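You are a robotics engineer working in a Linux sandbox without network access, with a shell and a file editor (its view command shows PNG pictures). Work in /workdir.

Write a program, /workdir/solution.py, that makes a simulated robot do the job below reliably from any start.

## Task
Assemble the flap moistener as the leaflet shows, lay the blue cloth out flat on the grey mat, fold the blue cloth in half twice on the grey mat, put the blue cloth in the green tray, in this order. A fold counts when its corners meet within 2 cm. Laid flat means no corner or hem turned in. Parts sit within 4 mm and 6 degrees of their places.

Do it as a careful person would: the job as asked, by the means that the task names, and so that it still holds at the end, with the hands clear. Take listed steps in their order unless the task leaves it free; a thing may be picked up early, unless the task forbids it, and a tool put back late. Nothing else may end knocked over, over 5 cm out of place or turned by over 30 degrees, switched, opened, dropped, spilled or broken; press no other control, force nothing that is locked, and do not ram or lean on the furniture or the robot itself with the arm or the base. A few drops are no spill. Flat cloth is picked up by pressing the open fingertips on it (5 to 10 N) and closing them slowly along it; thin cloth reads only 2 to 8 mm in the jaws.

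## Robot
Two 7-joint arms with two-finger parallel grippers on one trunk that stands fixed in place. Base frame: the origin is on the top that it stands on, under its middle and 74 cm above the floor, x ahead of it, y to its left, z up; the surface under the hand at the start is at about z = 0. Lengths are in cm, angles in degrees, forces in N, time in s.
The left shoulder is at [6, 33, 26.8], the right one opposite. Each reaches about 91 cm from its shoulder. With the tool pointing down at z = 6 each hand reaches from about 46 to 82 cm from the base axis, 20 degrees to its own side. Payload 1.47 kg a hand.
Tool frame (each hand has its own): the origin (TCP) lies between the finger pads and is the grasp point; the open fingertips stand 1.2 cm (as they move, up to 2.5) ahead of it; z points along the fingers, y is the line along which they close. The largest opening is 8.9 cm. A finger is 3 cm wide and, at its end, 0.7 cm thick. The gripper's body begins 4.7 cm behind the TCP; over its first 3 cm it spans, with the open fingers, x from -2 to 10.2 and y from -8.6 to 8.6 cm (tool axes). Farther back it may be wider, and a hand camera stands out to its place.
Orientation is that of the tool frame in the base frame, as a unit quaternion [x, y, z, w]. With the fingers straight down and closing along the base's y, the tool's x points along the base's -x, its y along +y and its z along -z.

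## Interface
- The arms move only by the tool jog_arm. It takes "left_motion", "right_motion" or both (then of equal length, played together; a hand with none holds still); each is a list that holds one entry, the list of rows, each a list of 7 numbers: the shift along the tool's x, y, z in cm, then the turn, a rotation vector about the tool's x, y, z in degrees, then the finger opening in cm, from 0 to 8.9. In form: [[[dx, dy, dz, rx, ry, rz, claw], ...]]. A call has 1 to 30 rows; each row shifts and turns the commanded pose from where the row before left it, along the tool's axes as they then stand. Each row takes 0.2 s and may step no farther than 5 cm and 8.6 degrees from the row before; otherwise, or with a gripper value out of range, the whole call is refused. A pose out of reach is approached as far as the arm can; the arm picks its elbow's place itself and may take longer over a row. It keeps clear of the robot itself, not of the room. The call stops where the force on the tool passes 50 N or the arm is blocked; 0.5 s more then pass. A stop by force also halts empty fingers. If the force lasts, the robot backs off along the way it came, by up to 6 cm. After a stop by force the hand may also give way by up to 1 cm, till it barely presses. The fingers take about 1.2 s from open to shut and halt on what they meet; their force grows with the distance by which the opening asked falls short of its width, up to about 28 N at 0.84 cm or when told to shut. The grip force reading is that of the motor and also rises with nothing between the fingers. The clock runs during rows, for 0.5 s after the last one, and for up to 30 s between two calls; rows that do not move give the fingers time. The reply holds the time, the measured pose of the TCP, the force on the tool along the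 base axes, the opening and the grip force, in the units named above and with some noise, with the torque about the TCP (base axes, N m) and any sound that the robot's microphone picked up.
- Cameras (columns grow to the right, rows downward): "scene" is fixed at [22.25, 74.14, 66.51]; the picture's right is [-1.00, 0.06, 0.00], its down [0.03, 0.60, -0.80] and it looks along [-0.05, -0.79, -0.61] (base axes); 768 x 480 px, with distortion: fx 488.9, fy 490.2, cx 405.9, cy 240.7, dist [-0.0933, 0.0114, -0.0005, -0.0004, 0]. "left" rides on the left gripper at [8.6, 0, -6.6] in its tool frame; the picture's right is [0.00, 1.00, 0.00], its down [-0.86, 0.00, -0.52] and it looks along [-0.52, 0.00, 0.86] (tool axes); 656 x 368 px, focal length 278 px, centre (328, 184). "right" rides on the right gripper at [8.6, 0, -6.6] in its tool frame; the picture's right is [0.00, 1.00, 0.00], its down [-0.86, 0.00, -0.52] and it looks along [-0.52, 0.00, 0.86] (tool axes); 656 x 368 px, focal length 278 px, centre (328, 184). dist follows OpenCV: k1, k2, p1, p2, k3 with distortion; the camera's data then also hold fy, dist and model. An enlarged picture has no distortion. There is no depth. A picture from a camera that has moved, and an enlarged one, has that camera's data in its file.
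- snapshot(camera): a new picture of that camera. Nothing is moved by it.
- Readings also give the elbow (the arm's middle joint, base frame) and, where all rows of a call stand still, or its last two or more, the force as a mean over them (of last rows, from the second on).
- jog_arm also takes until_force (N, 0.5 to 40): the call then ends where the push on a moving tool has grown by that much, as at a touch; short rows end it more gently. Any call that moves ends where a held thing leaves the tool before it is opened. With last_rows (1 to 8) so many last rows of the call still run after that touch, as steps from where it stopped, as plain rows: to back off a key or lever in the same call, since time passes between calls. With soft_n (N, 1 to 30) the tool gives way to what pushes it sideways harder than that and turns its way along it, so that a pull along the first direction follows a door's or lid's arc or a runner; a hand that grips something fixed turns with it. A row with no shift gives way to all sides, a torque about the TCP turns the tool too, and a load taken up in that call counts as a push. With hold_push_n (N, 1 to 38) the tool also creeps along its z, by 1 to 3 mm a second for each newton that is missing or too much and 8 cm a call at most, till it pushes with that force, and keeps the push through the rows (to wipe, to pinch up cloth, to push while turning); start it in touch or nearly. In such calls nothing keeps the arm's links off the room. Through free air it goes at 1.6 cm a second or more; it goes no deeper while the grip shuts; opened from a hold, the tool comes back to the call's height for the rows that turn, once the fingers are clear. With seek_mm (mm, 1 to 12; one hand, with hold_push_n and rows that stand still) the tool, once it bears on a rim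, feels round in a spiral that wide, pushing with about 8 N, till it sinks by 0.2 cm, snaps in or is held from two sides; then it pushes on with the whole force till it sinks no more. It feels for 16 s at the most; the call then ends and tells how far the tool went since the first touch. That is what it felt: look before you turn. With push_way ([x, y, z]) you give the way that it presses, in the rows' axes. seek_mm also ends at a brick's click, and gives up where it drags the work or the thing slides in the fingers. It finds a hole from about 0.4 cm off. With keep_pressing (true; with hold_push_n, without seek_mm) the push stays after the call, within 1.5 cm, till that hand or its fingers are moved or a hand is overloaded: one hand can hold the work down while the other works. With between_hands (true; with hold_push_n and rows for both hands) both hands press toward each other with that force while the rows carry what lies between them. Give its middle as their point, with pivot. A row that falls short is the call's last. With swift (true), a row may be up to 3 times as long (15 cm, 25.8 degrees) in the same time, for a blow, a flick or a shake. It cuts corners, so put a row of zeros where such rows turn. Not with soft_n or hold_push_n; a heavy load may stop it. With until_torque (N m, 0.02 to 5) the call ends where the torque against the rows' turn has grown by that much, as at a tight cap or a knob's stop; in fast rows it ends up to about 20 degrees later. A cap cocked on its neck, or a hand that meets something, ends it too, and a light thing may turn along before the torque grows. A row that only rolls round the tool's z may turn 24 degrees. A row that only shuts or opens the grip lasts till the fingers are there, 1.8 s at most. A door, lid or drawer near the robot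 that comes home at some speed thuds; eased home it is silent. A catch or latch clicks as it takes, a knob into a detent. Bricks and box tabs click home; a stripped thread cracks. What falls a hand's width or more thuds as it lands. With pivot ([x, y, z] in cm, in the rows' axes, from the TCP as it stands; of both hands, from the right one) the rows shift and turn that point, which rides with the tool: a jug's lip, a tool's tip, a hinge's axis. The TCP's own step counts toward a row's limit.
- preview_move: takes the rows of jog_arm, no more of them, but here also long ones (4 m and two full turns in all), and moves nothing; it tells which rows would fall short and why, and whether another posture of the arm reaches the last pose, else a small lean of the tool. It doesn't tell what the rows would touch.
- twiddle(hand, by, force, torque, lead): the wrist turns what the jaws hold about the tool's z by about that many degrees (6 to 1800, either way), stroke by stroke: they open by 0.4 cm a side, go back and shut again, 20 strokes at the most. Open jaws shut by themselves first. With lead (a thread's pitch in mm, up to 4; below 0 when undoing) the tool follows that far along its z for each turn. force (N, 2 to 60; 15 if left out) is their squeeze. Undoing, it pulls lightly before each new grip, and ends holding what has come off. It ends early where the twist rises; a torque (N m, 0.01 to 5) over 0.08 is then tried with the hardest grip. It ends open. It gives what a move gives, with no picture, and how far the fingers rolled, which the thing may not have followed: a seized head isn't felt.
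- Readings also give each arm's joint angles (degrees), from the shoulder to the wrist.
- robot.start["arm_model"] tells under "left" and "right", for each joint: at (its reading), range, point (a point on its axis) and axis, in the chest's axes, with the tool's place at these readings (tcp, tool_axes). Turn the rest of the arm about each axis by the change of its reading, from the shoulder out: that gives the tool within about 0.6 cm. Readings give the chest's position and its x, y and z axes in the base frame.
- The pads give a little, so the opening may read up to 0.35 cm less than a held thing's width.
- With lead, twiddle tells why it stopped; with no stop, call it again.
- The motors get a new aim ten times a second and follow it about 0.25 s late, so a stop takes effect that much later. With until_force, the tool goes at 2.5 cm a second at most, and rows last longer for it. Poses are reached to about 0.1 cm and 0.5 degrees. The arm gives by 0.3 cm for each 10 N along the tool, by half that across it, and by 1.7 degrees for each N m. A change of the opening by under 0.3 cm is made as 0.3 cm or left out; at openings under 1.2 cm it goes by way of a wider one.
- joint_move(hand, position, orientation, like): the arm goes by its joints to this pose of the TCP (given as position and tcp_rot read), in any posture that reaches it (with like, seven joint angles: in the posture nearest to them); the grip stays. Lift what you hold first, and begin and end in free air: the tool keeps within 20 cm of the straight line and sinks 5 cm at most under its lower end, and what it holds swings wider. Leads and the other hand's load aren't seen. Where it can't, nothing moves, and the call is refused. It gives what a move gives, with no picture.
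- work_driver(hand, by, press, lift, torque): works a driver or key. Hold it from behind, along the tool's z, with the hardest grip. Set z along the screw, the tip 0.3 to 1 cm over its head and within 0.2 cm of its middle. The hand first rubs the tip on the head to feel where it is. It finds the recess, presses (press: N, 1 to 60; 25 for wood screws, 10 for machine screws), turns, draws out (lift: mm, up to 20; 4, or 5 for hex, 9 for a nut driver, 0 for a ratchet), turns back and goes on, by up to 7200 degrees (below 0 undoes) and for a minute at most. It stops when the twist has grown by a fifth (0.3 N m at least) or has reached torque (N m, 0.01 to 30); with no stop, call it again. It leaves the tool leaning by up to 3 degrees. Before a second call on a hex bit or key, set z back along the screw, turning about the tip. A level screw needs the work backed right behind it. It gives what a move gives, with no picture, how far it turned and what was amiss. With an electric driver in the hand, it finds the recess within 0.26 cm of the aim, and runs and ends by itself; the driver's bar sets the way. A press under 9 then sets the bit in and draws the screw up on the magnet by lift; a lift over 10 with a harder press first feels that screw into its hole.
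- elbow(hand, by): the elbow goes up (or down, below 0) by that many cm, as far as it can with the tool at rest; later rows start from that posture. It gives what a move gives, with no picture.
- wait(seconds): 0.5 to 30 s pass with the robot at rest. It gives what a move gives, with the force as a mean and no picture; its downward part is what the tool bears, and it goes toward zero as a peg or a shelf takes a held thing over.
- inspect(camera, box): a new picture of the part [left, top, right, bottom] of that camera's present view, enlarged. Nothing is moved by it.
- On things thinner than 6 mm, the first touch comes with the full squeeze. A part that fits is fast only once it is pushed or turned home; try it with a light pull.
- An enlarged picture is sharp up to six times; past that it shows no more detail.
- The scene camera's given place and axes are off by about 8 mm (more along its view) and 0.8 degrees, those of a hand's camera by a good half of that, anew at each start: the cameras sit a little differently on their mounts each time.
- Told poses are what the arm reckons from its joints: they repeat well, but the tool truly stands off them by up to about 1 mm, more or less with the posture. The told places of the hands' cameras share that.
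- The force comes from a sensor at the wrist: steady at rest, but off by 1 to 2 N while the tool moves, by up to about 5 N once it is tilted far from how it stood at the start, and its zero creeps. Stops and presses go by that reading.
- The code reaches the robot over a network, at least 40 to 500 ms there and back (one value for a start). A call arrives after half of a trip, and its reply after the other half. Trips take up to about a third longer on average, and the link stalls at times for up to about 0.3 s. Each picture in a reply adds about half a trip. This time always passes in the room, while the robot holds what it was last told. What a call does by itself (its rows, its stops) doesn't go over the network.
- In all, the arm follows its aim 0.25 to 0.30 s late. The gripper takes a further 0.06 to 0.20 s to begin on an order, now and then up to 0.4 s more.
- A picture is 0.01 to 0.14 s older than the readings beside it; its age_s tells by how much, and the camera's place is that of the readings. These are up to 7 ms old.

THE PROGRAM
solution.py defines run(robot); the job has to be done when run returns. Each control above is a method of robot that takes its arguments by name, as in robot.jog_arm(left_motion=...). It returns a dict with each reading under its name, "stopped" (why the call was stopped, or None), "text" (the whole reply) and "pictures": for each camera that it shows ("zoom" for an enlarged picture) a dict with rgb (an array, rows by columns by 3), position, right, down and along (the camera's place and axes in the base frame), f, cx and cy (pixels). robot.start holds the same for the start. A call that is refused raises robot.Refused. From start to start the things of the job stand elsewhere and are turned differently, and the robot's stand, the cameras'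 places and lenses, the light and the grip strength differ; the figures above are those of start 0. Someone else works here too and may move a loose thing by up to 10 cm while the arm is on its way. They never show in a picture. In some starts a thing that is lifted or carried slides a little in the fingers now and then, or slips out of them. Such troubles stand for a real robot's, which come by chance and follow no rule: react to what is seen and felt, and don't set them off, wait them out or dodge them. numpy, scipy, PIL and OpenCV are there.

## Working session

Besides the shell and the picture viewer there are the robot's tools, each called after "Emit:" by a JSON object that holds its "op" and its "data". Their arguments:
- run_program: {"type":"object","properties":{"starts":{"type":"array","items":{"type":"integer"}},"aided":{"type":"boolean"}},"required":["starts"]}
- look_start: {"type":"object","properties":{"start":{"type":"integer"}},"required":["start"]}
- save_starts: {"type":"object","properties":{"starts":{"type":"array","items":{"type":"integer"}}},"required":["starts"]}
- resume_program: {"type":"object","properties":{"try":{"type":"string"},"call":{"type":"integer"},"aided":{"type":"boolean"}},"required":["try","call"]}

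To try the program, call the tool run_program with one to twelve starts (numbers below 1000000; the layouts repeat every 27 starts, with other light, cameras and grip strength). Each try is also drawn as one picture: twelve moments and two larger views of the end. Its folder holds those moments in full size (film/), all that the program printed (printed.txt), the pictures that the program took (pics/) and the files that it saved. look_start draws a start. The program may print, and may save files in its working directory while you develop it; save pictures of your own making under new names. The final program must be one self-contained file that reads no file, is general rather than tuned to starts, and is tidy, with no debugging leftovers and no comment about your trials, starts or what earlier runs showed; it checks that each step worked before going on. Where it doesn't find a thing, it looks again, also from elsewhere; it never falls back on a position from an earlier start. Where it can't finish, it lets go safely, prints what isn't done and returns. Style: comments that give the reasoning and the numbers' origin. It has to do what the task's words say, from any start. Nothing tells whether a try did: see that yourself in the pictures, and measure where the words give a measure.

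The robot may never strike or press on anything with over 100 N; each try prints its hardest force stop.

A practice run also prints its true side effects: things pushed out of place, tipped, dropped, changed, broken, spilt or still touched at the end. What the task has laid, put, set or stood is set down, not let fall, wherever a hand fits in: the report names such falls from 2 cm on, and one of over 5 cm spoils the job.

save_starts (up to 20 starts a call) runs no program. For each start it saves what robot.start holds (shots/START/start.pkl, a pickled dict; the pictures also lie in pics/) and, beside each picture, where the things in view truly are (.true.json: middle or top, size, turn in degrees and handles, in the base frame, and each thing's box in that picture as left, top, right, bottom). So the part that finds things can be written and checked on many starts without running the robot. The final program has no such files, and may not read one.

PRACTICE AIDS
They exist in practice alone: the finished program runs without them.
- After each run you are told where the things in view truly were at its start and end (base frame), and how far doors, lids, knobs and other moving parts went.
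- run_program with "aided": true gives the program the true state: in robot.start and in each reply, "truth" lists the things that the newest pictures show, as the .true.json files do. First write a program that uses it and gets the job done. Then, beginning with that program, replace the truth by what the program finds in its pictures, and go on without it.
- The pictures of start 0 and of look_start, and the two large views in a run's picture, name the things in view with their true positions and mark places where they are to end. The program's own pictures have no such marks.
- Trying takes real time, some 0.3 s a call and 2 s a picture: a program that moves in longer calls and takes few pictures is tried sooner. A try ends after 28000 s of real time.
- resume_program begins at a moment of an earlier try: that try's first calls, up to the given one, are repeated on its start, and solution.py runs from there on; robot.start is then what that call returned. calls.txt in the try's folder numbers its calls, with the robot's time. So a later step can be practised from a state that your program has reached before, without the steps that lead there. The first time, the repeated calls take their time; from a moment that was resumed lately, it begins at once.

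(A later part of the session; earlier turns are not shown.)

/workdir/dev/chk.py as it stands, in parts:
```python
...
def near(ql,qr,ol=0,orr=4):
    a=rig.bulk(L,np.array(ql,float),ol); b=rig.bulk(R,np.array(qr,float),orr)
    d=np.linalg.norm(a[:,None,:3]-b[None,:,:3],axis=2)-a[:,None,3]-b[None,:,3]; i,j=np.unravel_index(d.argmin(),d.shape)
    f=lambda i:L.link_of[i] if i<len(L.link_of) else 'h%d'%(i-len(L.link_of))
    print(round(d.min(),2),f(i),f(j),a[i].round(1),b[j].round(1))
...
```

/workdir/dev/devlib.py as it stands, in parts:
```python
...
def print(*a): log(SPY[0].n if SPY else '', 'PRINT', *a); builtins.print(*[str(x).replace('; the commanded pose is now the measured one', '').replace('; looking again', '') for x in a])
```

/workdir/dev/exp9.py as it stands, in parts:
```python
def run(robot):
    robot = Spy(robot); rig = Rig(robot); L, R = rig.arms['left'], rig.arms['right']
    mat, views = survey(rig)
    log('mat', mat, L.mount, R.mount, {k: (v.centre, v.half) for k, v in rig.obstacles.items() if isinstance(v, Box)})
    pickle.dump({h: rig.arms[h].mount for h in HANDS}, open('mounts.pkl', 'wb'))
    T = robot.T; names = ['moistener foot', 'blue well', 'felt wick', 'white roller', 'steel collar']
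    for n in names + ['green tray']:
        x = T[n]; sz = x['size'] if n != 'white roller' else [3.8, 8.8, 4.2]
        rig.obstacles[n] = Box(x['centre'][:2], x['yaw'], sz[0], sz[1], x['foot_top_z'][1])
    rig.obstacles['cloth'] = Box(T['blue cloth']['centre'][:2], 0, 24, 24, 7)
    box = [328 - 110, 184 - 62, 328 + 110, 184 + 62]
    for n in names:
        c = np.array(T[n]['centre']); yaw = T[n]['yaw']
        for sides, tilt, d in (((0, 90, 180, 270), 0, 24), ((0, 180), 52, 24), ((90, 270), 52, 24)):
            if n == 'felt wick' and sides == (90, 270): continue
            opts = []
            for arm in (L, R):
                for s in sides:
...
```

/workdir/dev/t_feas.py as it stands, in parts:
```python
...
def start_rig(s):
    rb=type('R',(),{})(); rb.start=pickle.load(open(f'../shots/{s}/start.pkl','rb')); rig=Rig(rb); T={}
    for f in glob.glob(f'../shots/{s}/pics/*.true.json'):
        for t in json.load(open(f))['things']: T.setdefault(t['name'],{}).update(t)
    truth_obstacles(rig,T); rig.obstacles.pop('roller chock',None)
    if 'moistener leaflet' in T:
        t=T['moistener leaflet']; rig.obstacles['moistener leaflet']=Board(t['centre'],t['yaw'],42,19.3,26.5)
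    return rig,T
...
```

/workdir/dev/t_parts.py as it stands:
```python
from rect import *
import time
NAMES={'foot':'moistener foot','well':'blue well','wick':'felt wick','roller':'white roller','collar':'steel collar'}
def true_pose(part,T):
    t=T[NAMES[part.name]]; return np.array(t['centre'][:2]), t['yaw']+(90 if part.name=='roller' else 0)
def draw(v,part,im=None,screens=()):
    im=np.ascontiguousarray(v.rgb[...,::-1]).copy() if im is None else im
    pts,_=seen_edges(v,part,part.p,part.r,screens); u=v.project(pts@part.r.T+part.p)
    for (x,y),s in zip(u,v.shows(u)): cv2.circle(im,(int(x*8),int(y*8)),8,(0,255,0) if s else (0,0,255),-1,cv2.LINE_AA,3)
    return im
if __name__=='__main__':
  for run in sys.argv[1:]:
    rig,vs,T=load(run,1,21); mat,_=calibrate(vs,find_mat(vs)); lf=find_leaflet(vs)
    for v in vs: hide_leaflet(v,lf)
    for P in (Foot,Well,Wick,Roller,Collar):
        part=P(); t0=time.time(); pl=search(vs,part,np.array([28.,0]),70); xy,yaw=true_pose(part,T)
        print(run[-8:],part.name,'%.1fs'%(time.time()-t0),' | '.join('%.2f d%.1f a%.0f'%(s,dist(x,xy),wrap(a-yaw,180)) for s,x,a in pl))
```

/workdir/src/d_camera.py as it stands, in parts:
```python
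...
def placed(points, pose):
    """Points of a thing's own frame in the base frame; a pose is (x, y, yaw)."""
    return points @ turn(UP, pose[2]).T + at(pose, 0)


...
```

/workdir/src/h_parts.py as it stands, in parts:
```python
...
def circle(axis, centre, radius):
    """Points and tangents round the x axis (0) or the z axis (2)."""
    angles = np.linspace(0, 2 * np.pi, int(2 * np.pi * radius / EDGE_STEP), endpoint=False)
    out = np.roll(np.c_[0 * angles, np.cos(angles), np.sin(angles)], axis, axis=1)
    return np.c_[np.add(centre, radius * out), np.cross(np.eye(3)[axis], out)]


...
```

```bash
cd /workdir; cat dev/devlib.py dev/exp11.py dev/tail.py dev/build.sh dev/show.py src/g_pair.py src/f_cloth_see.py
```

```text
# ---- DEV ONLY ----
import builtins, pickle, time
_log = open('log.txt', 'w')
np.set_printoptions(precision=2, suppress=True, linewidth=200)
def log(*a): builtins.print(*a, file=_log, flush=True)
class Spy:
    def __init__(s, robot):
        s._r = robot; s.start = robot.start; s.Refused = robot.Refused; s.T = {}; s.n = 0; s.calls = open('spy.txt', 'w'); s.t0 = time.time(); s.note(robot.start); s.pics = []
        s.keep('start', robot.start); SPY.append(s)
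    def note(s, r):
        for x in r.get('truth', []): s.T.setdefault(x['name'], {}).update(x)
        if 'left_position' in r: s.last = r
    def keep(s, tag, r):
        for c, p in r.get('pictures', {}).items():
            q = {k: v for k, v in p.items() if k != 'rgb'}; q['png'] = cv2.imencode('.png', p['rgb'][..., ::-1])[1]
            s.pics.append(dict(n=s.n, tag=tag, cam=c, pic=q, truth=r.get('truth'), read={k: v for k, v in s.last.items() if k.startswith(('left_', 'right_', 'time'))}))
            pickle.dump(s.pics[-1], open('pics.pkl', 'ab'))
    def __getattr__(s, name):
        f = getattr(s._r, name)
        def call(**k):
            s.n += 1
            try: r = f(**k)
            except s._r.Refused as e:
                builtins.print(s.n, name, 'REFUSED', e, file=s.calls, flush=True); raise
            s.note(r); s.keep(k.get('camera', name), r)
            hs = [h for h in HANDS if h + '_motion' in k or k.get('hand') == h]
            o = {a: b for a, b in k.items() if not a.endswith('_motion') and a not in ('position', 'orientation', 'like', 'hand')}
            msg = [x[:170] for x in r['text'].split('\n') if 'left_position' in r and not x.startswith(('left_', 'right_', 'chest', 'time_s')) and 'joints allow' not in x]
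            builtins.print(s.n, '%.0f' % (time.time() - s.t0), r.get('time_s', ''), name, o, *['%s%d p%s f%s o%s q%s' % (h[0].upper(), len(k[h + '_motion'][0]) if h + '_motion' in k else 0, r[h + '_position'], r[h + '_wrist_force'], r[h + '_opening'], [int(x) for x in r[h + '_joint angles']]) for h in hs if h + '_position' in r], *msg, file=s.calls, flush=True)
            return r
        return call
def truth_obstacles(rig, T):
    for n, x in T.items():
        if 'centre' in x and 'size' in x and 'cloth' not in n:
            sz = x['size'] if n != 'white roller' else [3.8, 8.8, 4.2]
            rig.obstacles[n] = Box(x['centre'][:2], x['yaw'], sz[0], sz[1], x['foot_top_z'][1])
    if 'grey mat' in T and 'moistener leaflet' in T:
        m = np.array(T['grey mat']['top'][:2]); n = way(T['grey mat']['yaw'] + 90)
        if n @ (np.array(T['moistener leaflet']['centre'][:2]) - m) < 0: n = -n
        rig.obstacles['wall'] = Wall(m + 48.5 * n, n)
def cam_pose(eye, side, lean=0.0):
    r = hand_down(side, CAMERA_LEAN - lean)
    return np.asarray(eye, float) - r @ CAMERA_AT, r
def guarded(f):
    def run(robot):
        try: f(robot)
        except Exception as e:
            import traceback; log(traceback.format_exc()[-1200:]); builtins.print('EXC', repr(e)[:100])
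    return run

def _wrap(cls, name, show):
    f = getattr(cls, name)
    def g(self, *a, **k):
        t0 = time.process_time(); r = f(self, *a, **k); m = show(self, a, r)
        if m is not None: log(SPY[0].n, name, m, '(%.0fs)' % (time.process_time() - t0) if time.process_time() - t0 > 3 else '')
        return r
    setattr(cls, name, g)
SPY = []
FITS = open('fits.pkl', 'wb')
def _fit(s, a, r):
    p = s.part; pts = s.edges(np.zeros(6))[0] @ p.r.T + p.p; u = s.view.project(pts)
    pickle.dump(dict(n=SPY[0].n, name=p.name, share=s.share, u=u, shown=s.view.shows(u)), FITS); FITS.flush()
    return '%s %.2f %s yaw %.1f tilt %.1f moved %s' % (p.name, s.share, p.p, p.yaw, np.degrees(np.arccos(min(p.r[2, 2], 1))), (p.middle() - s.middle) @ s.axes)
_wrap(Fit, 'adopt', _fit)
_wrap(Assembly, 'take', lambda s, a, r: '%s %s pitch %s open %s' % (a[0].name, r[0].name, r[1], r[0].opening))
_wrap(Assembly, 'insert', lambda s, a, r: '%s %s' % (a[1].name, r))
_wrap(Assembly, 'in_place', lambda s, a, r: '%s %s %s' % (a[0].name, r, (a[0].p - s.seat_of(a[0])) @ s.bearer(a[0]).r))
_wrap(Assembly, 'slide', lambda s, a, r: '%s %s' % (a, r))
_wrap(Assembly, 'make_room', lambda s, a, r: '')
_wrap(Assembly, 'hunt', lambda s, a, r: a[0].name)
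def print(*a): log(SPY[0].n if SPY else '', 'PRINT', *a); builtins.print(*[str(x).replace('; the commanded pose is now the measured one', '').replace('; looking again', '') for x in a])
def run(robot):
    robot = Spy(robot); rig = Rig(robot)
    mat, views = survey(rig)
    pickle.dump({h: rig.arms[h].mount for h in HANDS}, open('mounts.pkl', 'wb'))
    rig.obstacles['tray'] = patch(views, greenness, 0.12, 1.1, 200)
    job = Assembly(rig, mat, views)
    def cue(v):
        return navy(v)
    b = patch(views, cue, 0.9, 3.3, 70); rig.obstacles['cloth'] = b; log('cloth', b.centre, b.half)
    job.build()
    builtins.print('built')
run = guarded(run)
#!/bin/bash
cd /workdir; cat src/[a-y]_*.py dev/devlib.py "$@" > solution.py; python3 -m py_compile solution.py; date
from tops import *
# show.py cols scale run:n,n,n ...   pictures with the fitted edges drawn in
ims=[];lab=[]
for a in sys.argv[3:]:
    run,ns=a.split(':'); run=[d for d in sorted(os.listdir('/workdir/runs')) if d.endswith(run) or d==run][-1]; run='/workdir/runs/'+run; F=[]
    if os.path.exists(run+'/fits.pkl'):
        f=open(run+'/fits.pkl','rb')
        while True:
            try: F.append(pickle.load(f))
            except EOFError: break
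    ns=[int(n) for n in ns.split(',')]
    for d in pics(run):
        if d['n'] in ns:
            im=np.ascontiguousarray(d['pic']['rgb'][...,::-1]).copy(); t=''
            for x in F:
                if x['n']==d['n']:
                    t+=' %s %.2f'%(x['name'],x['share'])
                    for (u,v),s in zip(np.clip(x['u'],-999,9999),x['shown']): cv2.circle(im,(int(u*8),int(v*8)),7,(0,255,0) if s else (0,0,255),-1,cv2.LINE_AA,3)
            ims.append(im); lab.append('%s:%d%s'%(run.split('start')[1],d['n'],t))
mont(ims,int(sys.argv[1]),'/workdir/view/a.png',float(sys.argv[2]),lab)
# ---------------------------------------------------------------------------------------------
# Hands that work on the cloth
# ---------------------------------------------------------------------------------------------

PINCH_OPEN = 4.0
LEANS = [np.zeros(2)] + [size * way(angle) for size in (14, 28) for angle in range(0, 360, 45)]


def tip_pose(tip, side, opening, lean=(0.0, 0.0)):
    """(position, axes, opening) with the fingertips at `tip` and the wrist leaning by `lean`."""
    r = from_rotvec([-lean[1], lean[0], 0.0]) @ hand_down(side)
    return np.asarray(tip, float) - r[:, 2] * tip_lead(opening), r, opening


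class Planner:
    """Fits one or two arms to a way of the fingertips, leaning the hands only where needed."""

    def __init__(self, rig):
        self.rig, self.known = rig, {}

    def option(self, arm, spot, lean):
        """(clearance, pose, posture, spheres) of one arm alone."""
        tip, side, opening, _ = spot
        key = (arm.name, *np.round(np.r_[tip, side % 360, opening, lean], 1))
            pose = tip_pose(tip, side, opening, lean)
            q = arm.posture(pose[0], pose[1])
            bulk = None if q is None else self.rig.bulk(arm, q, opening)
            self.known[key] = (self.rig.clearance(arm, q, opening), pose, q, bulk)

    def fit(self, arm, spot, other=None):
        """The least leaning option with room. A pinch keeps both fingertips on the top."""
        _, side, _, pinching = spot
        leans = [size * way(side) for size in (0, 12, -12, 24, -24)] if pinching else LEANS
        best = None
        for lean in leans:
            room, pose, q, bulk = self.option(arm, spot, lean)
            if q is not None and other is not None:
                room = min(room, gap(bulk, other) - 1.0)
            score = min(room, 2.0) - np.linalg.norm(lean) / 40
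            if best is None or score > best[0]:
                best = (score, room, pose, q, bulk)
            if room >= 2.0:
                break
        return best

    def plan(self, stations, floor=-1.0):
        """(score, poses) for stations of {arm: (fingertips, camera side, opening, pinching)}.

        The score is the least clearance, less a little for leaning; None if under `floor`.
        """
        least, poses, before = 9.0, [], {}
        for station in stations:
            fits = {arm: self.fit(arm, spot) for arm, spot in station.items()}
            if min(fit[0] for fit in fits.values()) < floor:
                return None
            if len(fits) == 2:
                for arm in list(fits) * 2:
                    fits[arm] = self.fit(arm, station[arm], fits[self.rig.other(arm)][4])
                least = min(least, min(self.fit(arm, station[arm], fits[self.rig.other(arm)][4])[0]
                                       for arm in fits))
            else:
                least = min(least, *(fit[0] for fit in fits.values()))
            for arm, fit in fits.items():
                wound = arm in before and abs(fit[3][6] - before[arm][6]) > 120
                if wound or least < floor:
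                    return None
                before[arm] = fit[3]
                least = min(least, 2.0 - max(0, abs(fit[3][6]) - 115) / 40)
            poses.append({arm: fit[2] for arm, fit in fits.items()})
        return least, poses


# ---------------------------------------------------------------------------------------------
# Seeing the cloth
# ---------------------------------------------------------------------------------------------

CLOTH_SIDE = 28.4        # the cloth is square; measured on it lying flat
OUTLINE_STEP = 0.2       # spacing of the points of an outline


def blueness(rgb):
    """log(blue / red): about 0.8 on the cloth and near 0 on the mat, in light and in shade."""
    smooth = cv2.GaussianBlur(rgb.astype(np.float32), (0, 0), 0.7)
    return np.log((smooth[..., 2] + 6) / (smooth[..., 0] + 6))


def resample(loop, step):
    loop = np.vstack([loop, loop[:1]])
    along = np.r_[0, np.cumsum(np.linalg.norm(np.diff(loop, axis=0), axis=1))]
    marks = np.arange(0, along[-1] - step / 2, step)
    return np.c_[np.interp(marks, along, loop[:, 0]), np.interp(marks, along, loop[:, 1])]


def area_of(loop):
    x, y = np.asarray(loop).T
    return float(x @ np.roll(y, -1) - y @ np.roll(x, -1)) / 2


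def cloth_outline(view, keep_out=None):
    """The cloth's outline on the top, anticlockwise, and whether all of it is in the picture."""
    blue = blueness(view.rgb)
    blue = cv2.resize(blue - np.median(blue[blue < np.percentile(blue, 60)]), None, fx=3, fy=3)
    mask = (blue > 0.38).astype(np.uint8)
    if keep_out is not None:
        cv2.fillConvexPoly(mask, cv2.convexHull(np.int32(view.project(keep_out) * 3 + 1)), 0)
    mask = cv2.morphologyEx(mask, cv2.MORPH_OPEN, np.ones((3, 3), np.uint8))
    contours = cv2.findContours(mask, cv2.RETR_EXTERNAL, cv2.CHAIN_APPROX_NONE)[0]
    if not contours:
        return None, False
    pixels = (max(contours, key=cv2.contourArea)[:, 0] - 1) / 3
    loop = ndimage.gaussian_filter1d(view.on_level(pixels, 0.2)[:, :2], 2, axis=0, mode="wrap")
    loop = resample(loop if area_of(loop) > 0 else loop[::-1], OUTLINE_STEP)
    return loop, bool(view.shows(pixels).all())
```

```bash
cd /workdir; for s in 0 13 47; do echo == $s; cut -c1-170 runs/019_start$s/log.txt | head -60; done; ls runs/019_start0
```

```text
== 0
cloth [30.  12.5  3.3] [8.99 6.51 3.3 ]
23 adopt foot 0.74 [  4.85 -13.04   0.06] yaw 120.6 tilt 1.0 moved [-0.14 -0.24  0.06] 
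23 make_room  
25 PRINT well: an arm cannot reach its aim; looking again
31 adopt well 0.93 [ 18.82 -33.     0.08] yaw 111.1 tilt 1.6 moved [-0.01  0.12  0.08] 
31 hunt well 
33 PRINT well: an arm cannot reach its aim; looking again
52 adopt well 1.00 [ 18.98 -33.03   0.08] yaw 110.9 tilt 1.1 moved [-0.11  0.01  0.08] 
52 hunt well (7s)
54 PRINT well: an arm cannot reach its aim; looking again
73 adopt well 1.00 [ 18.98 -33.07   0.07] yaw 111.0 tilt 1.0 moved [0.03 0.   0.07] 
73 hunt well (7s)
75 PRINT well: an arm cannot reach its aim; looking again
93 adopt well 0.99 [ 19.   -33.03   0.08] yaw 111.0 tilt 0.7 moved [0.03 0.07 0.08] 
93 hunt well (7s)
95 PRINT well: an arm cannot reach its aim; looking again
113 adopt well 1.00 [ 19.01 -33.01   0.04] yaw 110.9 tilt 0.7 moved [0.02 0.04 0.04] 
113 hunt well (7s)
115 PRINT well: an arm cannot reach its aim; looking again
134 adopt well 0.99 [ 19.01 -33.02   0.08] yaw 111.0 tilt 0.7 moved [0.02 0.03 0.08] 
134 hunt well (8s)
136 PRINT well: an arm cannot reach its aim; looking again
154 adopt well 1.00 [ 18.99 -33.01   0.05] yaw 111.0 tilt 0.9 moved [0.   0.03 0.05] 
154 hunt well (8s)
Traceback (most recent call last):
  File "solution.py", line 1832, in run
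    try: f(robot)
         ~^^^^^^^
  File "solution.py", line 1867, in run
    job.build()
    ~~~~~~~~~^^
  File "solution.py", line 1784, in build
    self.add(part)
    ~~~~~~~~^^^^^^
  File "solution.py", line 1778, in add
    raise Trouble(f"the {part.name} is not in its place")
<run_path>.Trouble: the well is not in its place

== 13
cloth [26.  22.   3.3] [8.28 6.86 3.3 ]
23 adopt foot 0.74 [11.24 -6.91  0.11] yaw 82.6 tilt 1.2 moved [-0.06 -0.12  0.11] 
23 make_room  
26 adopt well 0.93 [ 21.09 -21.12   0.05] yaw 84.2 tilt 0.1 moved [-0.11  0.07  0.05] 
31 take well left pitch -12 open 5.6 
33 adopt well 0.31 [ 19.88 -12.01   1.53] yaw 82.8 tilt 0.3 moved [0. 0. 0.] 
33 adopt well 0.84 [ 20.01 -11.57   0.47] yaw 82.6 tilt 24.4 moved [-1.22 -0.08  0.37] 
35 adopt well 0.88 [11.15 -6.73  3.88] yaw 82.4 tilt 24.5 moved [-0.23  0.05  0.25] 
36 adopt foot 0.30 [11.24 -6.91  0.  ] yaw 82.6 tilt 0.0 moved [0. 0. 0.] 
36 PRINT well: no hand gets a view of [11. -7.  1.]; looking again
46 adopt well 0.96 [19.   -0.62  0.17] yaw 85.0 tilt 0.8 moved [ 0.13 -0.18  0.17] 
46 hunt well 
49 adopt well 0.95 [19.08 -0.55  0.1 ] yaw 85.1 tilt 0.1 moved [ 0.05  0.09 -0.07] 
55 take well left pitch -24 open 5.6 
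57 adopt well 0.74 [11.45 -5.53  4.1 ] yaw -97.2 tilt 0.6 moved [ 0.01  0.05 -0.04] 
57 adopt well 0.80 [11.42 -5.69  3.19] yaw -97.0 tilt 13.4 moved [ 0.02  0.06 -0.17] 
58 adopt foot 0.64 [11.19 -6.71  0.19] yaw 82.3 tilt 2.2 moved [-0.06  0.16  0.18] 
59 PRINT well: an arm cannot reach its aim; looking again
70 adopt well 0.95 [ 19.8  -14.64   0.04] yaw 83.2 tilt 0.3 moved [-0.1   0.19  0.04] 
70 hunt well 
72 adopt well 0.91 [ 19.8  -14.62   0.03] yaw 83.3 tilt 0.2 moved [ 0.01  0.   -0.01] 
77 take well left pitch -12 open 5.6 
79 adopt well 0.85 [11.09 -6.72  4.32] yaw 82.4 tilt 0.3 moved [ 0.04  0.05 -0.07] 
80 adopt foot 0.63 [11.16 -6.75  0.19] yaw 82.5 tilt 2.0 moved [-0.02 -0.03  0.  ] 
89 insert well True 
90 adopt well 0.85 [11.18 -6.8   1.12] yaw 82.4 tilt 0.2 moved [ 0.01 -0.05 -0.07] 
90 in_place well True [-0.05 -0.03 -0.07] 
92 PRINT wick: an arm cannot reach its aim; looking again
102 adopt wick 0.97 [  6.59 -19.54  -0.12] yaw 1.2 tilt 1.7 moved [-0.    0.09 -0.12] 
102 hunt wick 
104 PRINT wick: stopped in row 18 (left hand): the arm was blocked (arm near the other arm); the commanded pose is now the measured one; looking again
114 adopt wick 0.96 [  6.61 -19.53  -0.13] yaw 0.2 tilt 1.7 moved [-0.07 -0.07 -0.13] 
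114 hunt wick 
116 PRINT wick: stopped in row 18 (left hand): the arm was blocked (arm near the other arm); the commanded pose is now the measured one; looking again
126 adopt wick 0.93 [  6.65 -19.51  -0.08] yaw -1.1 tilt 1.6 moved [-0.06 -0.05 -0.08] 
126 hunt wick (5s)
128 PRINT wick: stopped in row 20 (left hand): the arm was blocked (arm near the other arm); the commanded pose is now the measured one; looking again
138 adopt wick 0.95 [  6.64 -19.51  -0.05] yaw -1.0 tilt 1.5 moved [-0.12 -0.08 -0.05] 
138 hunt wick (5s)
140 PRINT wick: stopped in row 20 (left hand): the arm was blocked (arm near the other arm); the commanded pose is now the measured one; looking again
150 adopt wick 0.96 [  6.65 -19.49  -0.07] yaw -0.6 tilt 1.4 moved [-0.09 -0.06 -0.07] 
150 hunt wick (5s)
152 PRINT wick: stopped in row 20 (left hand): the arm was blocked (arm near the other arm); the commanded pose is now the measured one; looking again
162 adopt wick 0.93 [  6.64 -19.52  -0.1 ] yaw -0.2 tilt 1.6 moved [-0.12 -0.11 -0.1 ] 
162 hunt wick (6s)
164 PRINT wick: stopped in row 20 (left hand): the arm was blocked (arm near the other arm); the commanded pose is now the measured one; looking again
174 adopt wick 0.95 [  6.66 -19.52  -0.08] yaw 2.5 tilt 1.5 moved [-0.08 -0.08 -0.08] 
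174 hunt wick (5s)
Traceback (most recent call last):
  File "solution.py", line 1832, in run
    try: f(robot)
         ~^^^^^^^
  File "solution.py", line 1867, in run
    job.build()
    ~~~~~~~~~^^
  File "solution.py", line 1784, in build
    self.add(part)
    ~~~~~~~~^^^^^^
  File "solution.py", line 1778, in add
    raise Trouble(f"the {part.name} is not in its place")
== 47
cloth [32.12 26.12  3.3 ] [8.81 7.57 3.3 ]
24 adopt foot 0.71 [16.19 -2.39  0.12] yaw 65.7 tilt 1.4 moved [-0.2   0.2   0.12] 
24 make_room  
27 adopt well 0.96 [ 20.24 -18.67   0.04] yaw 114.1 tilt 0.8 moved [-0.05  0.1   0.04] 
32 take well left pitch 24 open 5.61 
34 adopt well 0.91 [ 21.15 -11.04   1.39] yaw 66.0 tilt 1.0 moved [ 0.01 -0.04 -0.12] 
36 adopt well 0.75 [16.62 -1.16  4.04] yaw 65.9 tilt 0.6 moved [0.07 0.03 0.06] 
36 adopt well 0.73 [16.62 -1.16  4.04] yaw 65.8 tilt 0.6 moved [ 0.06  0.03 -1.14] 
37 adopt foot 0.80 [16.28 -2.35  0.12] yaw 65.5 tilt 0.2 moved [0.09 0.04 0.12] 
47 insert well True 
48 adopt well 0.96 [16.26 -2.33  1.2 ] yaw 65.9 tilt 0.2 moved [-0.02  0.01  0.08] 
48 in_place well True [0.01 0.03 0.08] 
52 adopt wick 0.89 [42.02 -7.43 -0.04] yaw 0.6 tilt 1.1 moved [ 0.11 -0.02 -0.04] 
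57 take wick right pitch -6 open 3.91 
59 adopt wick 0.96 [24.04 -4.44  1.32] yaw -173.4 tilt 1.2 moved [ 0.05  0.02 -0.13] 
62 adopt wick 0.74 [14.83 -1.59  8.49] yaw -173.6 tilt 1.8 moved [-0.02 -0.04  0.1 ] 
62 adopt wick 0.74 [14.89 -1.63  8.55] yaw -173.6 tilt 1.0 moved [ 0.04 -0.03 -1.16] 
63 adopt well 0.92 [16.39 -2.48  1.08] yaw 65.9 tilt 0.3 moved [ 0.13 -0.14  0.08] 
74 insert wick True 
75 adopt well 0.98 [16.35 -2.54  1.09] yaw 65.7 tilt 0.3 moved [-0.05 -0.07  0.01] 
75 adopt wick 1.00 [16.39 -2.64  1.93] yaw 65.9 tilt 0.5 moved [ 0.01 -0.16  0.4 ] 
75 in_place wick False [-0.07 -0.09  0.39] 
77 adopt well 0.80 [16.32 -2.41  1.14] yaw 65.6 tilt 0.7 moved [-0.03  0.1   0.05] 
77 adopt wick 0.95 [16.15 -2.49  1.75] yaw 65.9 tilt 1.0 moved [-0.19  0.07  0.22] 
77 in_place wick True [-0.14  0.12  0.17] 
79 adopt roller 0.77 [ 42.87 -18.8    0.45] yaw 123.7 tilt 0.1 moved [0.07 0.3  0.15] 
86 take roller left pitch 10 open 3.81 
90 adopt roller 0.84 [ 21.43 -10.97   1.41] yaw 65.4 tilt 0.3 moved [ 0.   -0.09  0.01] 
92 adopt roller 0.85 [16.97 -0.96  8.85] yaw 65.6 tilt 0.2 moved [-0.02  0.01 -0.06] 
93 adopt well 0.90 [16.26 -2.43  1.16] yaw 65.6 tilt 0.2 moved [-0.07 -0.01  0.16] 
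103 insert roller True 
104 adopt roller 0.91 [16.15 -2.46  3.48] yaw 65.6 tilt 0.3 moved [-0.09 -0.02 -0.03] 
104 in_place roller True [-0.07  0.08 -0.03] 
106 adopt collar 0.84 [32.26 -4.35  0.15] yaw 170.3 tilt 0.2 moved [-0.04  0.05  0.15] 
113 take collar left pitch 8 open 5.68 
115 adopt collar 0.86 [28.31 -2.42  1.3 ] yaw 65.6 tilt 0.7 moved [-0.02 -0.02  0.01] 
117 adopt collar 0.78 [16.93 -0.99  9.8 ] yaw 65.4 tilt 0.7 moved [ 0.01 -0.01 -0.05] 
118 adopt well 0.92 [16.25 -2.45  1.15] yaw 65.6 tilt 0.3 moved [-0.02 -0.01  0.15] 
128 insert collar True 
129 adopt collar 0.89 [16.24 -2.5   5.95] yaw 65.2 tilt 7.1 moved [ 0.06 -0.08  0.4 ] 
129 in_place collar False [-0.05 -0.02  0.4 ] 
133 adopt collar 0.77 [16.27 -2.51  5.85] yaw 64.9 tilt 6.0 moved [ 0.08 -0.08  0.3 ] 
133 in_place collar False [-0.05 -0.05  0.31] 
136 adopt collar 0.81 [16.21 -2.52  5.94] yaw 65.2 tilt 7.2 moved [-0.05 -0.01  0.09] 
139 PRINT collar: the jaws did not shut on the collar; looking again
144 adopt collar 0.06 [17.21 -2.42  0.  ] yaw 66.0 tilt 0.0 moved [0. 0. 0.] 
146 adopt collar 0.39 [17.21  1.18  0.  ] yaw 150.0 tilt 0.0 moved [0. 0. 0.] 
148 adopt collar 0.41 [14.51 -5.42  0.  ] yaw 162.0 tilt 0.0 moved [0. 0. 0.] 
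154 adopt collar 0.33 [15.71 -3.32  0.  ] yaw 66.0 tilt 0.0 moved [0. 0. 0.] 
Traceback (most recent call last):
  File "solution.py", line 1769, in add
    arm, pitch = self.take(part)
                 ~~~~~~~~~^^^^^^
  File "solution.py", line 1840, in g
    t0 = time.process_time(); r = f(self, *a, **k); m = show(self, a, r)
                                  ~^^^^^^^^^^^^^^^
  File "solution.py", line 1617, in take
    raise Trouble(f"the jaws did not shut on the {part.name}")
<run_path>.Trouble: the jaws did not shut on the collar

calls.txt
film
film.png
fits.pkl
log.txt
mounts.pkl
pics
pics.pkl
printed.txt
solution.py
spy.txt
```

View /workdir/start0/pics/000_scene.png

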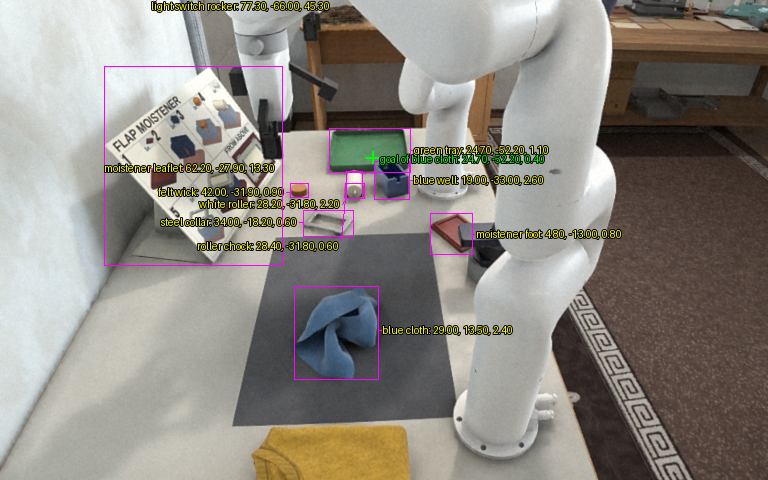

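```bash
cd /workdir; sed -n '23,27p;32,33p' runs/019_start0/spy.txt | cut -c1-420; echo; sed -n '57,60p;90,93p;102,105p' runs/019_start13/spy.txt | cut -c1-420; echo; sed -n '119,128p' runs/019_start47/spy.txt | cut -c1-330
```

```text
23 98  inspect {'camera': 'right', 'box': [133, 73, 525, 293]}
24 107 56.5 jog_arm {} R26 p[27.2, -54.16, 36.0] f[0.2, 0.5, -0.1] o8.88 q[-12, -37, -21, 125, -12, 90, 15]
25 111 60.8 jog_arm {} L19 p[19.55, -32.54, 24.59] f[-0.8, 0.2, 0.0] o7.2 q[75, 45, 6, 48, -5, 86, 13] left hand out of reach, approached as far as the arm can: row 15 (row 15: the arm would meet the other arm; short by 0.9 cm and 1.0 degrees)
26 115 65.3 jog_arm {} L15 p[40.73, 13.06, 36.14] f[0.1, 0.6, 0.5] o7.2 q[44, -15, -12, 110, -3, 84, 3]
27 118 67.7 jog_arm {} R8 p[18.25, -32.89, 35.04] f[0.3, 0.5, 0.6] o8.88 q[1, -97, 0, 153, 0, 97, 1]
32 130 79.6 jog_arm {} R8 p[46.06, -33.0, 35.98] f[0.1, 0.0, 0.1] o8.88 q[4, -14, -3, 110, -1, 84, 1]
33 134 82.8 jog_arm {} L15 p[20.29, -33.15, 23.98] f[0.1, 0.1, 0.2] o7.2 q[79, 47, -3, 45, 4, 86, 3] left hand out of reach, approached as far as the arm can: row 11 (row 11: the arm would meet the other arm; short by 1.5 cm and 4.0 degrees)

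57 181  inspect {'camera': 'left', 'box': [58, 67, 594, 368]}
58 182  inspect {'camera': 'left', 'box': [116, 0, 546, 240]}
59 184 121.2 jog_arm {} L2 p[11.22, -7.23, 8.09] f[0.4, -0.3, -2.2] o5.6 q[70, 23, 16, 112, -11, 75, -3] left hand out of reach, approached as far as the arm can: row 2 (row 2: the arm would meet the other arm; short by 1.1 cm and 7.0 degrees)
60 187 123.4 jog_arm {} L6 p[20.01, -13.28, 9.95] f[0.3, -0.4, -2.0] o5.6 q[58, 13, 14, 123, -4, 44, -20]
90 244  inspect {'camera': 'left', 'box': [124, 0, 527, 225]}
91 253 182.2 jog_arm {} L30 p[6.95, -19.18, 33.36] f[0.6, -0.8, 1.0] o5.56 q[89, 5, -3, 93, 5, 77, 115]
92 254 183.2 jog_arm {} L6 p[6.94, -19.14, 33.29] f[0.7, -0.4, 0.4] o5.56 q[89, 5, -3, 93, 5, 77, 115] left hand out of reach, approached as far as the arm can: row 1 (row 1: the arm would meet the other arm; short by 3.9 cm and 0.0 degrees)
93 258 186.8 jog_arm {} L12 p[21.0, 6.96, 36.01] f[-0.1, -0.3, 0.1] o5.56 q[89, -36, -20, 125, -11, 89, 13]
102 282  inspect {'camera': 'right', 'box': [195, 110, 457, 258]}
103 286 218.0 jog_arm {} R13 p[35.89, -32.88, 36.05] f[0.2, -0.2, 0.0] o8.87 q[9, -34, -6, 126, -3, 88, 4]
104 291 223.0 jog_arm {} L23 p[6.55, -19.56, 36.66] f[0.5, -0.9, -2.4] o5.56 q[79, 8, 8, 84, 4, 85, 117] left hand out of reach, approached as far as the arm can: row 18 (row 18: the arm would meet the other arm; short by 3.0 cm and 0.0 degrees) stops so far: 1 stopped in row 18 (left hand): the arm was blocked (arm near the other arm); the commanded pose is now the measured one
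105 293 226.2 jog_arm {} L10 p[34.41, 4.68, 36.15] f[0.4, -0.2, 0.1] o5.56 q[61, -15, -14, 110, -3, 84, 2] stops so far: 1

119 284 204.8 jog_arm {} L2 p[16.4, -2.22, 12.08] f[0.0, 0.1, -0.6] o5.68 q[-50, 25, 119, 151, -26, 39, -23] head pan, tilt: [1.8, 63.9]
120 285 206.0 jog_arm {} L2 p[16.42, -2.25, 10.17] f[-0.1, -0.1, -0.4] o5.68 q[-48, 21, 116, 152, -24, 34, -26] head pan, tilt: [1.8, 63.9]
121 286 207.0 jog_arm {} L1 p[16.28, -2.2, 10.17] f[-0.1, 0.0, -0.5] o5.68 q[-48, 21, 117, 152, -24, 34, -25] head pan, tilt: [1.8, 63.9]
122 287 207.9 jog_arm {} L1 p[16.3, -2.16, 10.14] f[-0.1, 0.1, -0.7] o5.68 q[-48, 21, 117, 152, -24, 34, -25] head pan, tilt: [1.8, 63.9]
123 288 208.8 jog_arm {} L1 p[16.29, -2.27, 10.12] f[-0.1, 0.0, -0.6] o5.68 q[-48, 20, 117, 152, -24, 34, -25] head pan, tilt: [1.8, 63.9]
124 292 212.3 jog_arm {'until_force': 5} L13 p[16.38, -2.29, 8.63] f[0.3, 0.2, 0.8] o5.68 q[-45, 17, 112, 153, -22, 30, -27] head pan, tilt: [1.8, 63.9] stopped in row 13 (left hand): the force on the tool changed by as much as was asked; the commanded pose now lies on the row's line, as far along as the tool got
125 294 213.2 jog_arm {} L1 p[16.36, -2.3, 8.7] f[0.1, 0.1, -0.5] o5.68 q[-45, 17, 113, 153, -22, 30, -26] head pan, tilt: [1.8, 63.9]
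126 296 214.6 jog_arm {} L1 p[16.36, -2.31, 8.69] f[0.1, -0.1, 0.0] o7.31 q[-45, 17, 113, 153, -22, 30, -27] head pan, tilt: [1.8, 63.9]
127 297 215.9 jog_arm {} L3 p[16.33, -2.17, 10.33] f[-0.1, 0.0, -0.1] o7.31 q[-48, 21, 117, 152, -25, 34, -24] head pan, tilt: [1.8, 63.9]
128 298 217.0 jog_arm {} L2 p[16.33, -2.17, 15.38] f[0.0, 0.2, -0.3] o7.31 q[-53, 30, 125, 148, -27, 46, -21] head pan, tilt: [1.8, 63.9]
```

```bash
cd /workdir/dev; python3 show.py 2 0.8 start47:117,118,129,133; cat t_feas.py; cat chk.py
```

```text
from t_parts import *
import json,glob
exec(open('devlib.py').read().split('def truth_obstacles')[1].join(['def truth_obstacles','']).split('def cam_pose')[0])
def start_rig(s):
    rb=type('R',(),{})(); rb.start=pickle.load(open(f'../shots/{s}/start.pkl','rb')); rig=Rig(rb); T={}
    for f in glob.glob(f'../shots/{s}/pics/*.true.json'):
        for t in json.load(open(f))['things']: T.setdefault(t['name'],{}).update(t)
    truth_obstacles(rig,T); rig.obstacles.pop('roller chock',None)
    if 'moistener leaflet' in T:
        t=T['moistener leaflet']; rig.obstacles['moistener leaflet']=Board(t['centre'],t['yaw'],42,19.3,26.5)
    return rig,T
if __name__=='__main__':
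  for s in range(27):
    rig,T=start_rig(s); out=[]
    if 'moistener foot' not in T: print(s,'no foot'); continue
    fxy,fyaw=true_pose(Foot(),T)
    for P,w,tz,seat in ((Well,5.6,2,1),(Wick,4,.85,1.45),(Roller,3.8,2.0,4.3),(Collar,5.7,.45,5.4)):
        part=P()
        if NAMES[part.name] not in T: out.append(part.name+' ?'); continue
        xy,yaw=true_pose(part,T); res=[]
        for arm in rig.arms.values():
            other=rig.fixed_bulk(rig.other(arm))
            def room(xy,z,sides,skip):
                return max(min(rig.best_posture(arm,at(xy,z+tip_lead(w)+h),hand_down(sd),w+1.6,skip,other)[0] for h in (0,6)) for sd in sides)
            a=room(xy,tz,np.arange(0,360,30) if part.round else (yaw,yaw+180),(NAMES[part.name],))
            b=room(fxy,tz+seat,(fyaw+90,fyaw-90) if part.round else (fyaw,fyaw+180),list(NAMES.values()))
            res.append((min(a,b),arm.name[0],a,b))
        m=max(res); out.append('%s %s%.1f'%(part.name,m[1],m[0])+('' if m[0]>1 else ' '+str([(r[1],round(r[2],1),round(r[3],1)) for r in res])))
    print(s,fxy,fyaw,' | '.join(out))
from tops import *
st=pickle.load(open('../shots/1/start.pkl','rb'))
class Rb: start=st
rig=Rig(Rb); L,R=rig.arms['left'],rig.arms['right']
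def near(ql,qr,ol=0,orr=4):
    a=rig.bulk(L,np.array(ql,float),ol); b=rig.bulk(R,np.array(qr,float),orr)
    d=np.linalg.norm(a[:,None,:3]-b[None,:,:3],axis=2)-a[:,None,3]-b[None,:,3]; i,j=np.unravel_index(d.argmin(),d.shape)
    f=lambda i:L.link_of[i] if i<len(L.link_of) else 'h%d'%(i-len(L.link_of))
    print(round(d.min(),2),f(i),f(j),a[i].round(1),b[j].round(1))
if __name__=='__main__':
    near([31,-14,3,170,-17,45,161],[34,-4,21,109,24,64,115])
    near([27,-16,1,172,-23,44,156],[35,-1,23,107,21,59,122])
    near([35,-17,-16,172,-35,44,-24],[38,7,22,123,24,34,116])
    print(rig.clearance(L,np.array([13,-75,-5,147,4,116,104.]),0), L.limits)
```

View /workdir/view/a.png

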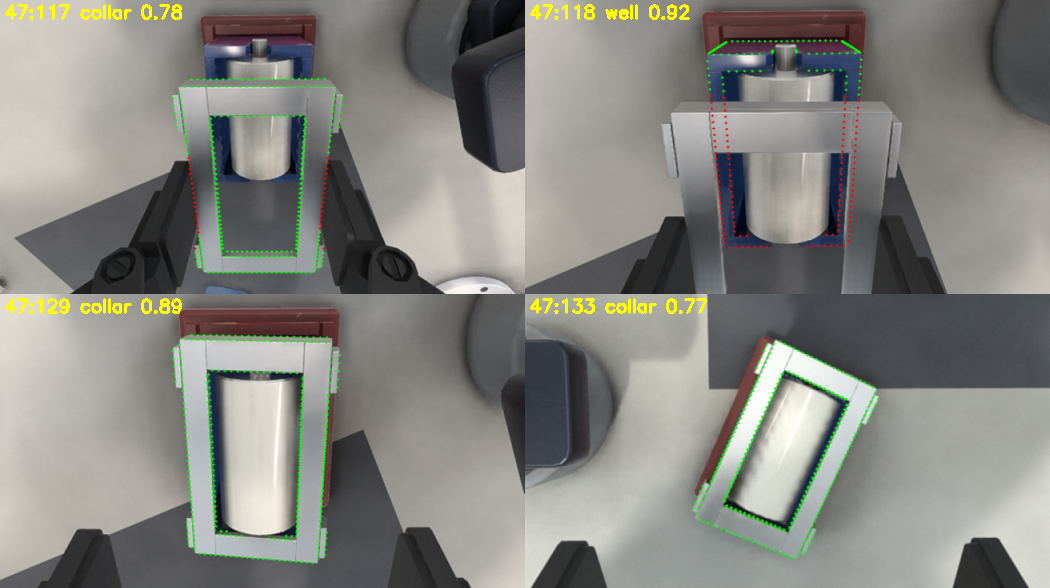

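```bash
cd /workdir/dev; grep -E "R[0-9]+ p" ../runs/019_start13/spy.txt | cut -c1-140 | sed -n '1,40p' | awk '$1>=22 && $1<=105' ; cat > chk4.py <<'E'
from chk import *
near([75,45,6,48,-5,86,13],[-12,-37,-21,125,-12,90,15],7.2,8.9)
near([79,47,-3,45,4,86,3],[4,-14,-3,110,-1,84,1],7.2,8.9)
near([79,8,8,84,4,85,117],[9,-34,-6,126,-3,88,4],5.6,8.9)
E
python3 chk4.py; sed -n '134,140p' ../runs/019_start47/spy.txt | cut -c1-200
```

```text
22 100 50.6 jog_arm {} R10 p[12.58, -9.0, 15.93] f[0.0, 0.1, -0.4] o8.87 q[68, -60, -13, 177, 13, 49, -67]
24 108 57.4 jog_arm {} R16 p[45.97, -33.0, 36.01] f[-0.4, -0.2, -0.1] o8.87 q[19, -15, -16, 110, -4, 84, 4]
43 148 90.8 jog_arm {} R13 p[19.41, 1.03, 34.94] f[-0.1, 0.2, -0.5] o8.87 q[57, -41, 3, 140, 17, 58, -35]
45 151 93.8 jog_arm {} R6 p[19.0, -3.05, 17.72] f[0.1, -0.2, -0.3] o8.87 q[61, -42, 1, 169, 24, 31, -46]
47 157 98.1 jog_arm {} R12 p[34.9, -25.25, 36.05] f[0.0, 0.0, 0.3] o8.87 q[18, -34, -1, 126, -1, 88, 1]
66 204 139.4 jog_arm {} R8 p[19.28, -15.37, 34.98] f[0.4, -0.3, -0.3] o8.87 q[39, -76, 3, 153, 11, 78, -18]
68 208 143.3 jog_arm {} R10 p[35.88, -32.99, 36.09] f[0.0, -0.2, 0.2] o8.87 q[10, -34, -6, 126, -4, 88, 4]
94 261 190.1 jog_arm {} R12 p[6.71, -20.2, 34.92] f[0.3, -0.5, -0.1] o8.87 q[50, -95, 0, 152, 17, 101, -33]
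96 266 194.2 jog_arm {} R12 p[34.94, -25.26, 36.0] f[-0.5, -0.2, 0.4] o8.87 q[17, -34, -1, 126, 0, 88, 0]
101 281 212.2 jog_arm {} R11 p[6.66, -15.34, 15.41] f[0.3, -0.3, 0.2] o8.87 q[65, -71, 23, 173, 21, 76, -21]
103 286 218.0 jog_arm {} R13 p[35.89, -32.88, 36.05] f[0.2, -0.2, 0.0] o8.87 q[9, -34, -6, 126, -3, 88, 4]
3.25 h6 1 [ 14.6 -35.   29.7   1. ] [  6. -33.  27.   5.]
2.57 h6 1 [ 13.8 -35.2  29.7   1. ] [  6. -33.  27.   5.]
3.55 h24 2 [  7.8 -23.1  35.9   0.4] [  1.2 -27.2  32.5   4.6]
134 315 233.2 jog_arm {} R12 p[34.93, -25.27, 36.04] f[-0.2, -0.1, 0.0] o8.87 q[4, -34, 7, 125, 4, 88, -5] head pan, tilt: [1.8, 63.9]
135 317 236.4 jog_arm {} L12 p[16.31, -2.51, 14.79] f[0.1, 0.3, 0.2] o7.31 q[57, -13, 16, 144, 4, 48, -45] head pan, tilt: [1.8, 63.9]
136 317  inspect {'camera': 'left', 'box': [88, 36, 562, 302]}
137 319 238.1 jog_arm {} L2 p[16.22, -2.55, 10.23] f[0.0, -0.2, 0.0] o7.31 q[56, -7, 17, 147, 3, 39, -43] head pan, tilt: [1.8, 63.9]
138 321 239.8 jog_arm {'until_force': 4} L5 p[16.21, -2.54, 8.4] f[0.1, -0.1, 0.0] o7.31 q[56, -4, 17, 148, 2, 35, -42] head pan, tilt: [1.8, 63.9]
139 325 242.2 jog_arm {} L1 p[15.97, -2.56, 8.93] f[-7.0, 3.1, 10.6] o4.15 q[56, -5, 18, 148, 2, 36, -42] head pan, tilt: [1.8, 63.9]
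140 326 243.2 jog_arm {} L3 p[16.22, -2.46, 11.49] f[0.0, -0.1, 0.2] o4.73 q[56, -9, 17, 147, 4, 41, -44] head pan, tilt: [1.8, 63.9] stopped in row 3 (left hand): the held thing left the tool; the co
```

```bash
cd /workdir/dev; cat > layouts.py <<'E'
from t_feas import *
ims=[]
for s in range(27):
    rig,T=start_rig(s); im=np.full((230,330,3),255,np.uint8); K=1.9
    P=lambda p:(int(165-p[1]*K),int(200-p[0]*K))
    for n,t in T.items():
        c=t.get('centre',t.get('top'))
        if c is None or 'size' not in t or 'switch' in n: continue
        col={'grey mat':(120,120,120),'green tray':(0,160,0),'blue cloth':(255,80,0),'moistener foot':(0,0,220),'blue well':(150,0,0),'felt wick':(0,140,255)}.get(n,(0,190,190) if 'shirt' in n else (0,0,0))
        q=placed(np.array([[a*t['size'][0]/2,b*t['size'][1]/2,0] for a,b in((1,1),(1,-1),(-1,-1),(-1,1))]),(c[0],c[1],t.get('yaw',0)))
        cv2.polylines(im,[np.int32([P(x) for x in q])],True,col,1,cv2.LINE_AA)
    for c in((0,0),(6,33),(6,-33)): cv2.circle(im,P(c),int(6*K),(0,0,0),-1)
    cv2.putText(im,str(s),(4,18),0,.6,(0,0,0),2); ims.append(im)
    m=T['grey mat']; print(s,m['top'][:2],m['yaw'],end=' | ')
ims+=[ims[0]*0+255]*3
cv2.imwrite('../view/a.png',np.vstack([np.hstack(ims[i:i+5]) for i in range(0,30,5)]))
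E
python3 layouts.py
```

```text
Traceback (most recent call last):
  File "/workdir/dev/layouts.py", line 14, in <module>
    m=T['grey mat']; print(s,m['top'][:2],m['yaw'],end=' | ')
      ~^^^^^^^^^^^^
KeyError: 'grey mat'
```

View /workdir/view/a.png

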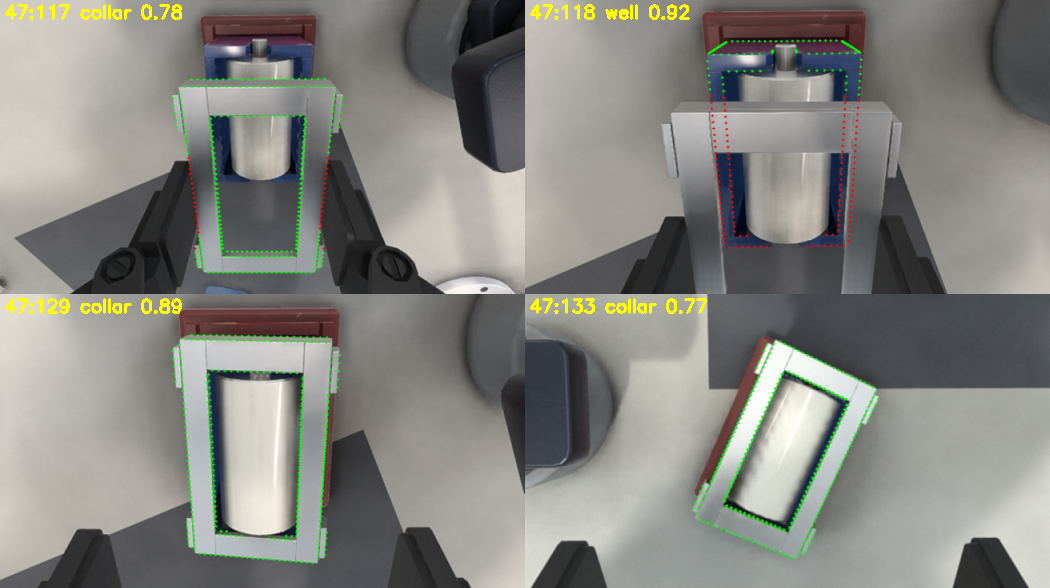

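```bash
cd /workdir/dev; sed -i "s/    m=T\['grey mat'\]; print(s,m\['top'\]\[:2\],m\['yaw'\],end=' | ')/    m=T.get('grey mat'); print(s,m and (m['top'][:2],m['yaw']),end=' | ')/" layouts.py; python3 layouts.py
```

```text
0 None | 1 ([28.3, 19.0], -90.0) | 2 ([28.3, 24.0], -90.0) | 3 None | 4 None | 5 ([28.3, 19.0], -90.0) | 6 ([16.0, 6.6], 45.0) | 7 None | 8 ([13.6, -9.0], -45.0) | 9 ([23.3, 14.0], -90.0) | 10 ([28.3, 19.0], -90.0) | 11 ([28.3, 19.0], -90.0) | 12 None | 13 ([28.3, 19.0], -90.0) | 14 ([28.3, 19.0], -90.0) | 15 ([28.3, 19.0], -90.0) | 16 None | 17 None | 18 None | 19 None | 20 ([28.3, 24.0], -90.0) | 21 None | 22 ([13.6, -9.0], -45.0) | 23 ([28.3, 19.0], -90.0) | 24 ([28.3, 19.0], -90.0) | 25 ([13.6, -9.0], -45.0) | 26 ([28.3, 19.0], -90.0) | 
```

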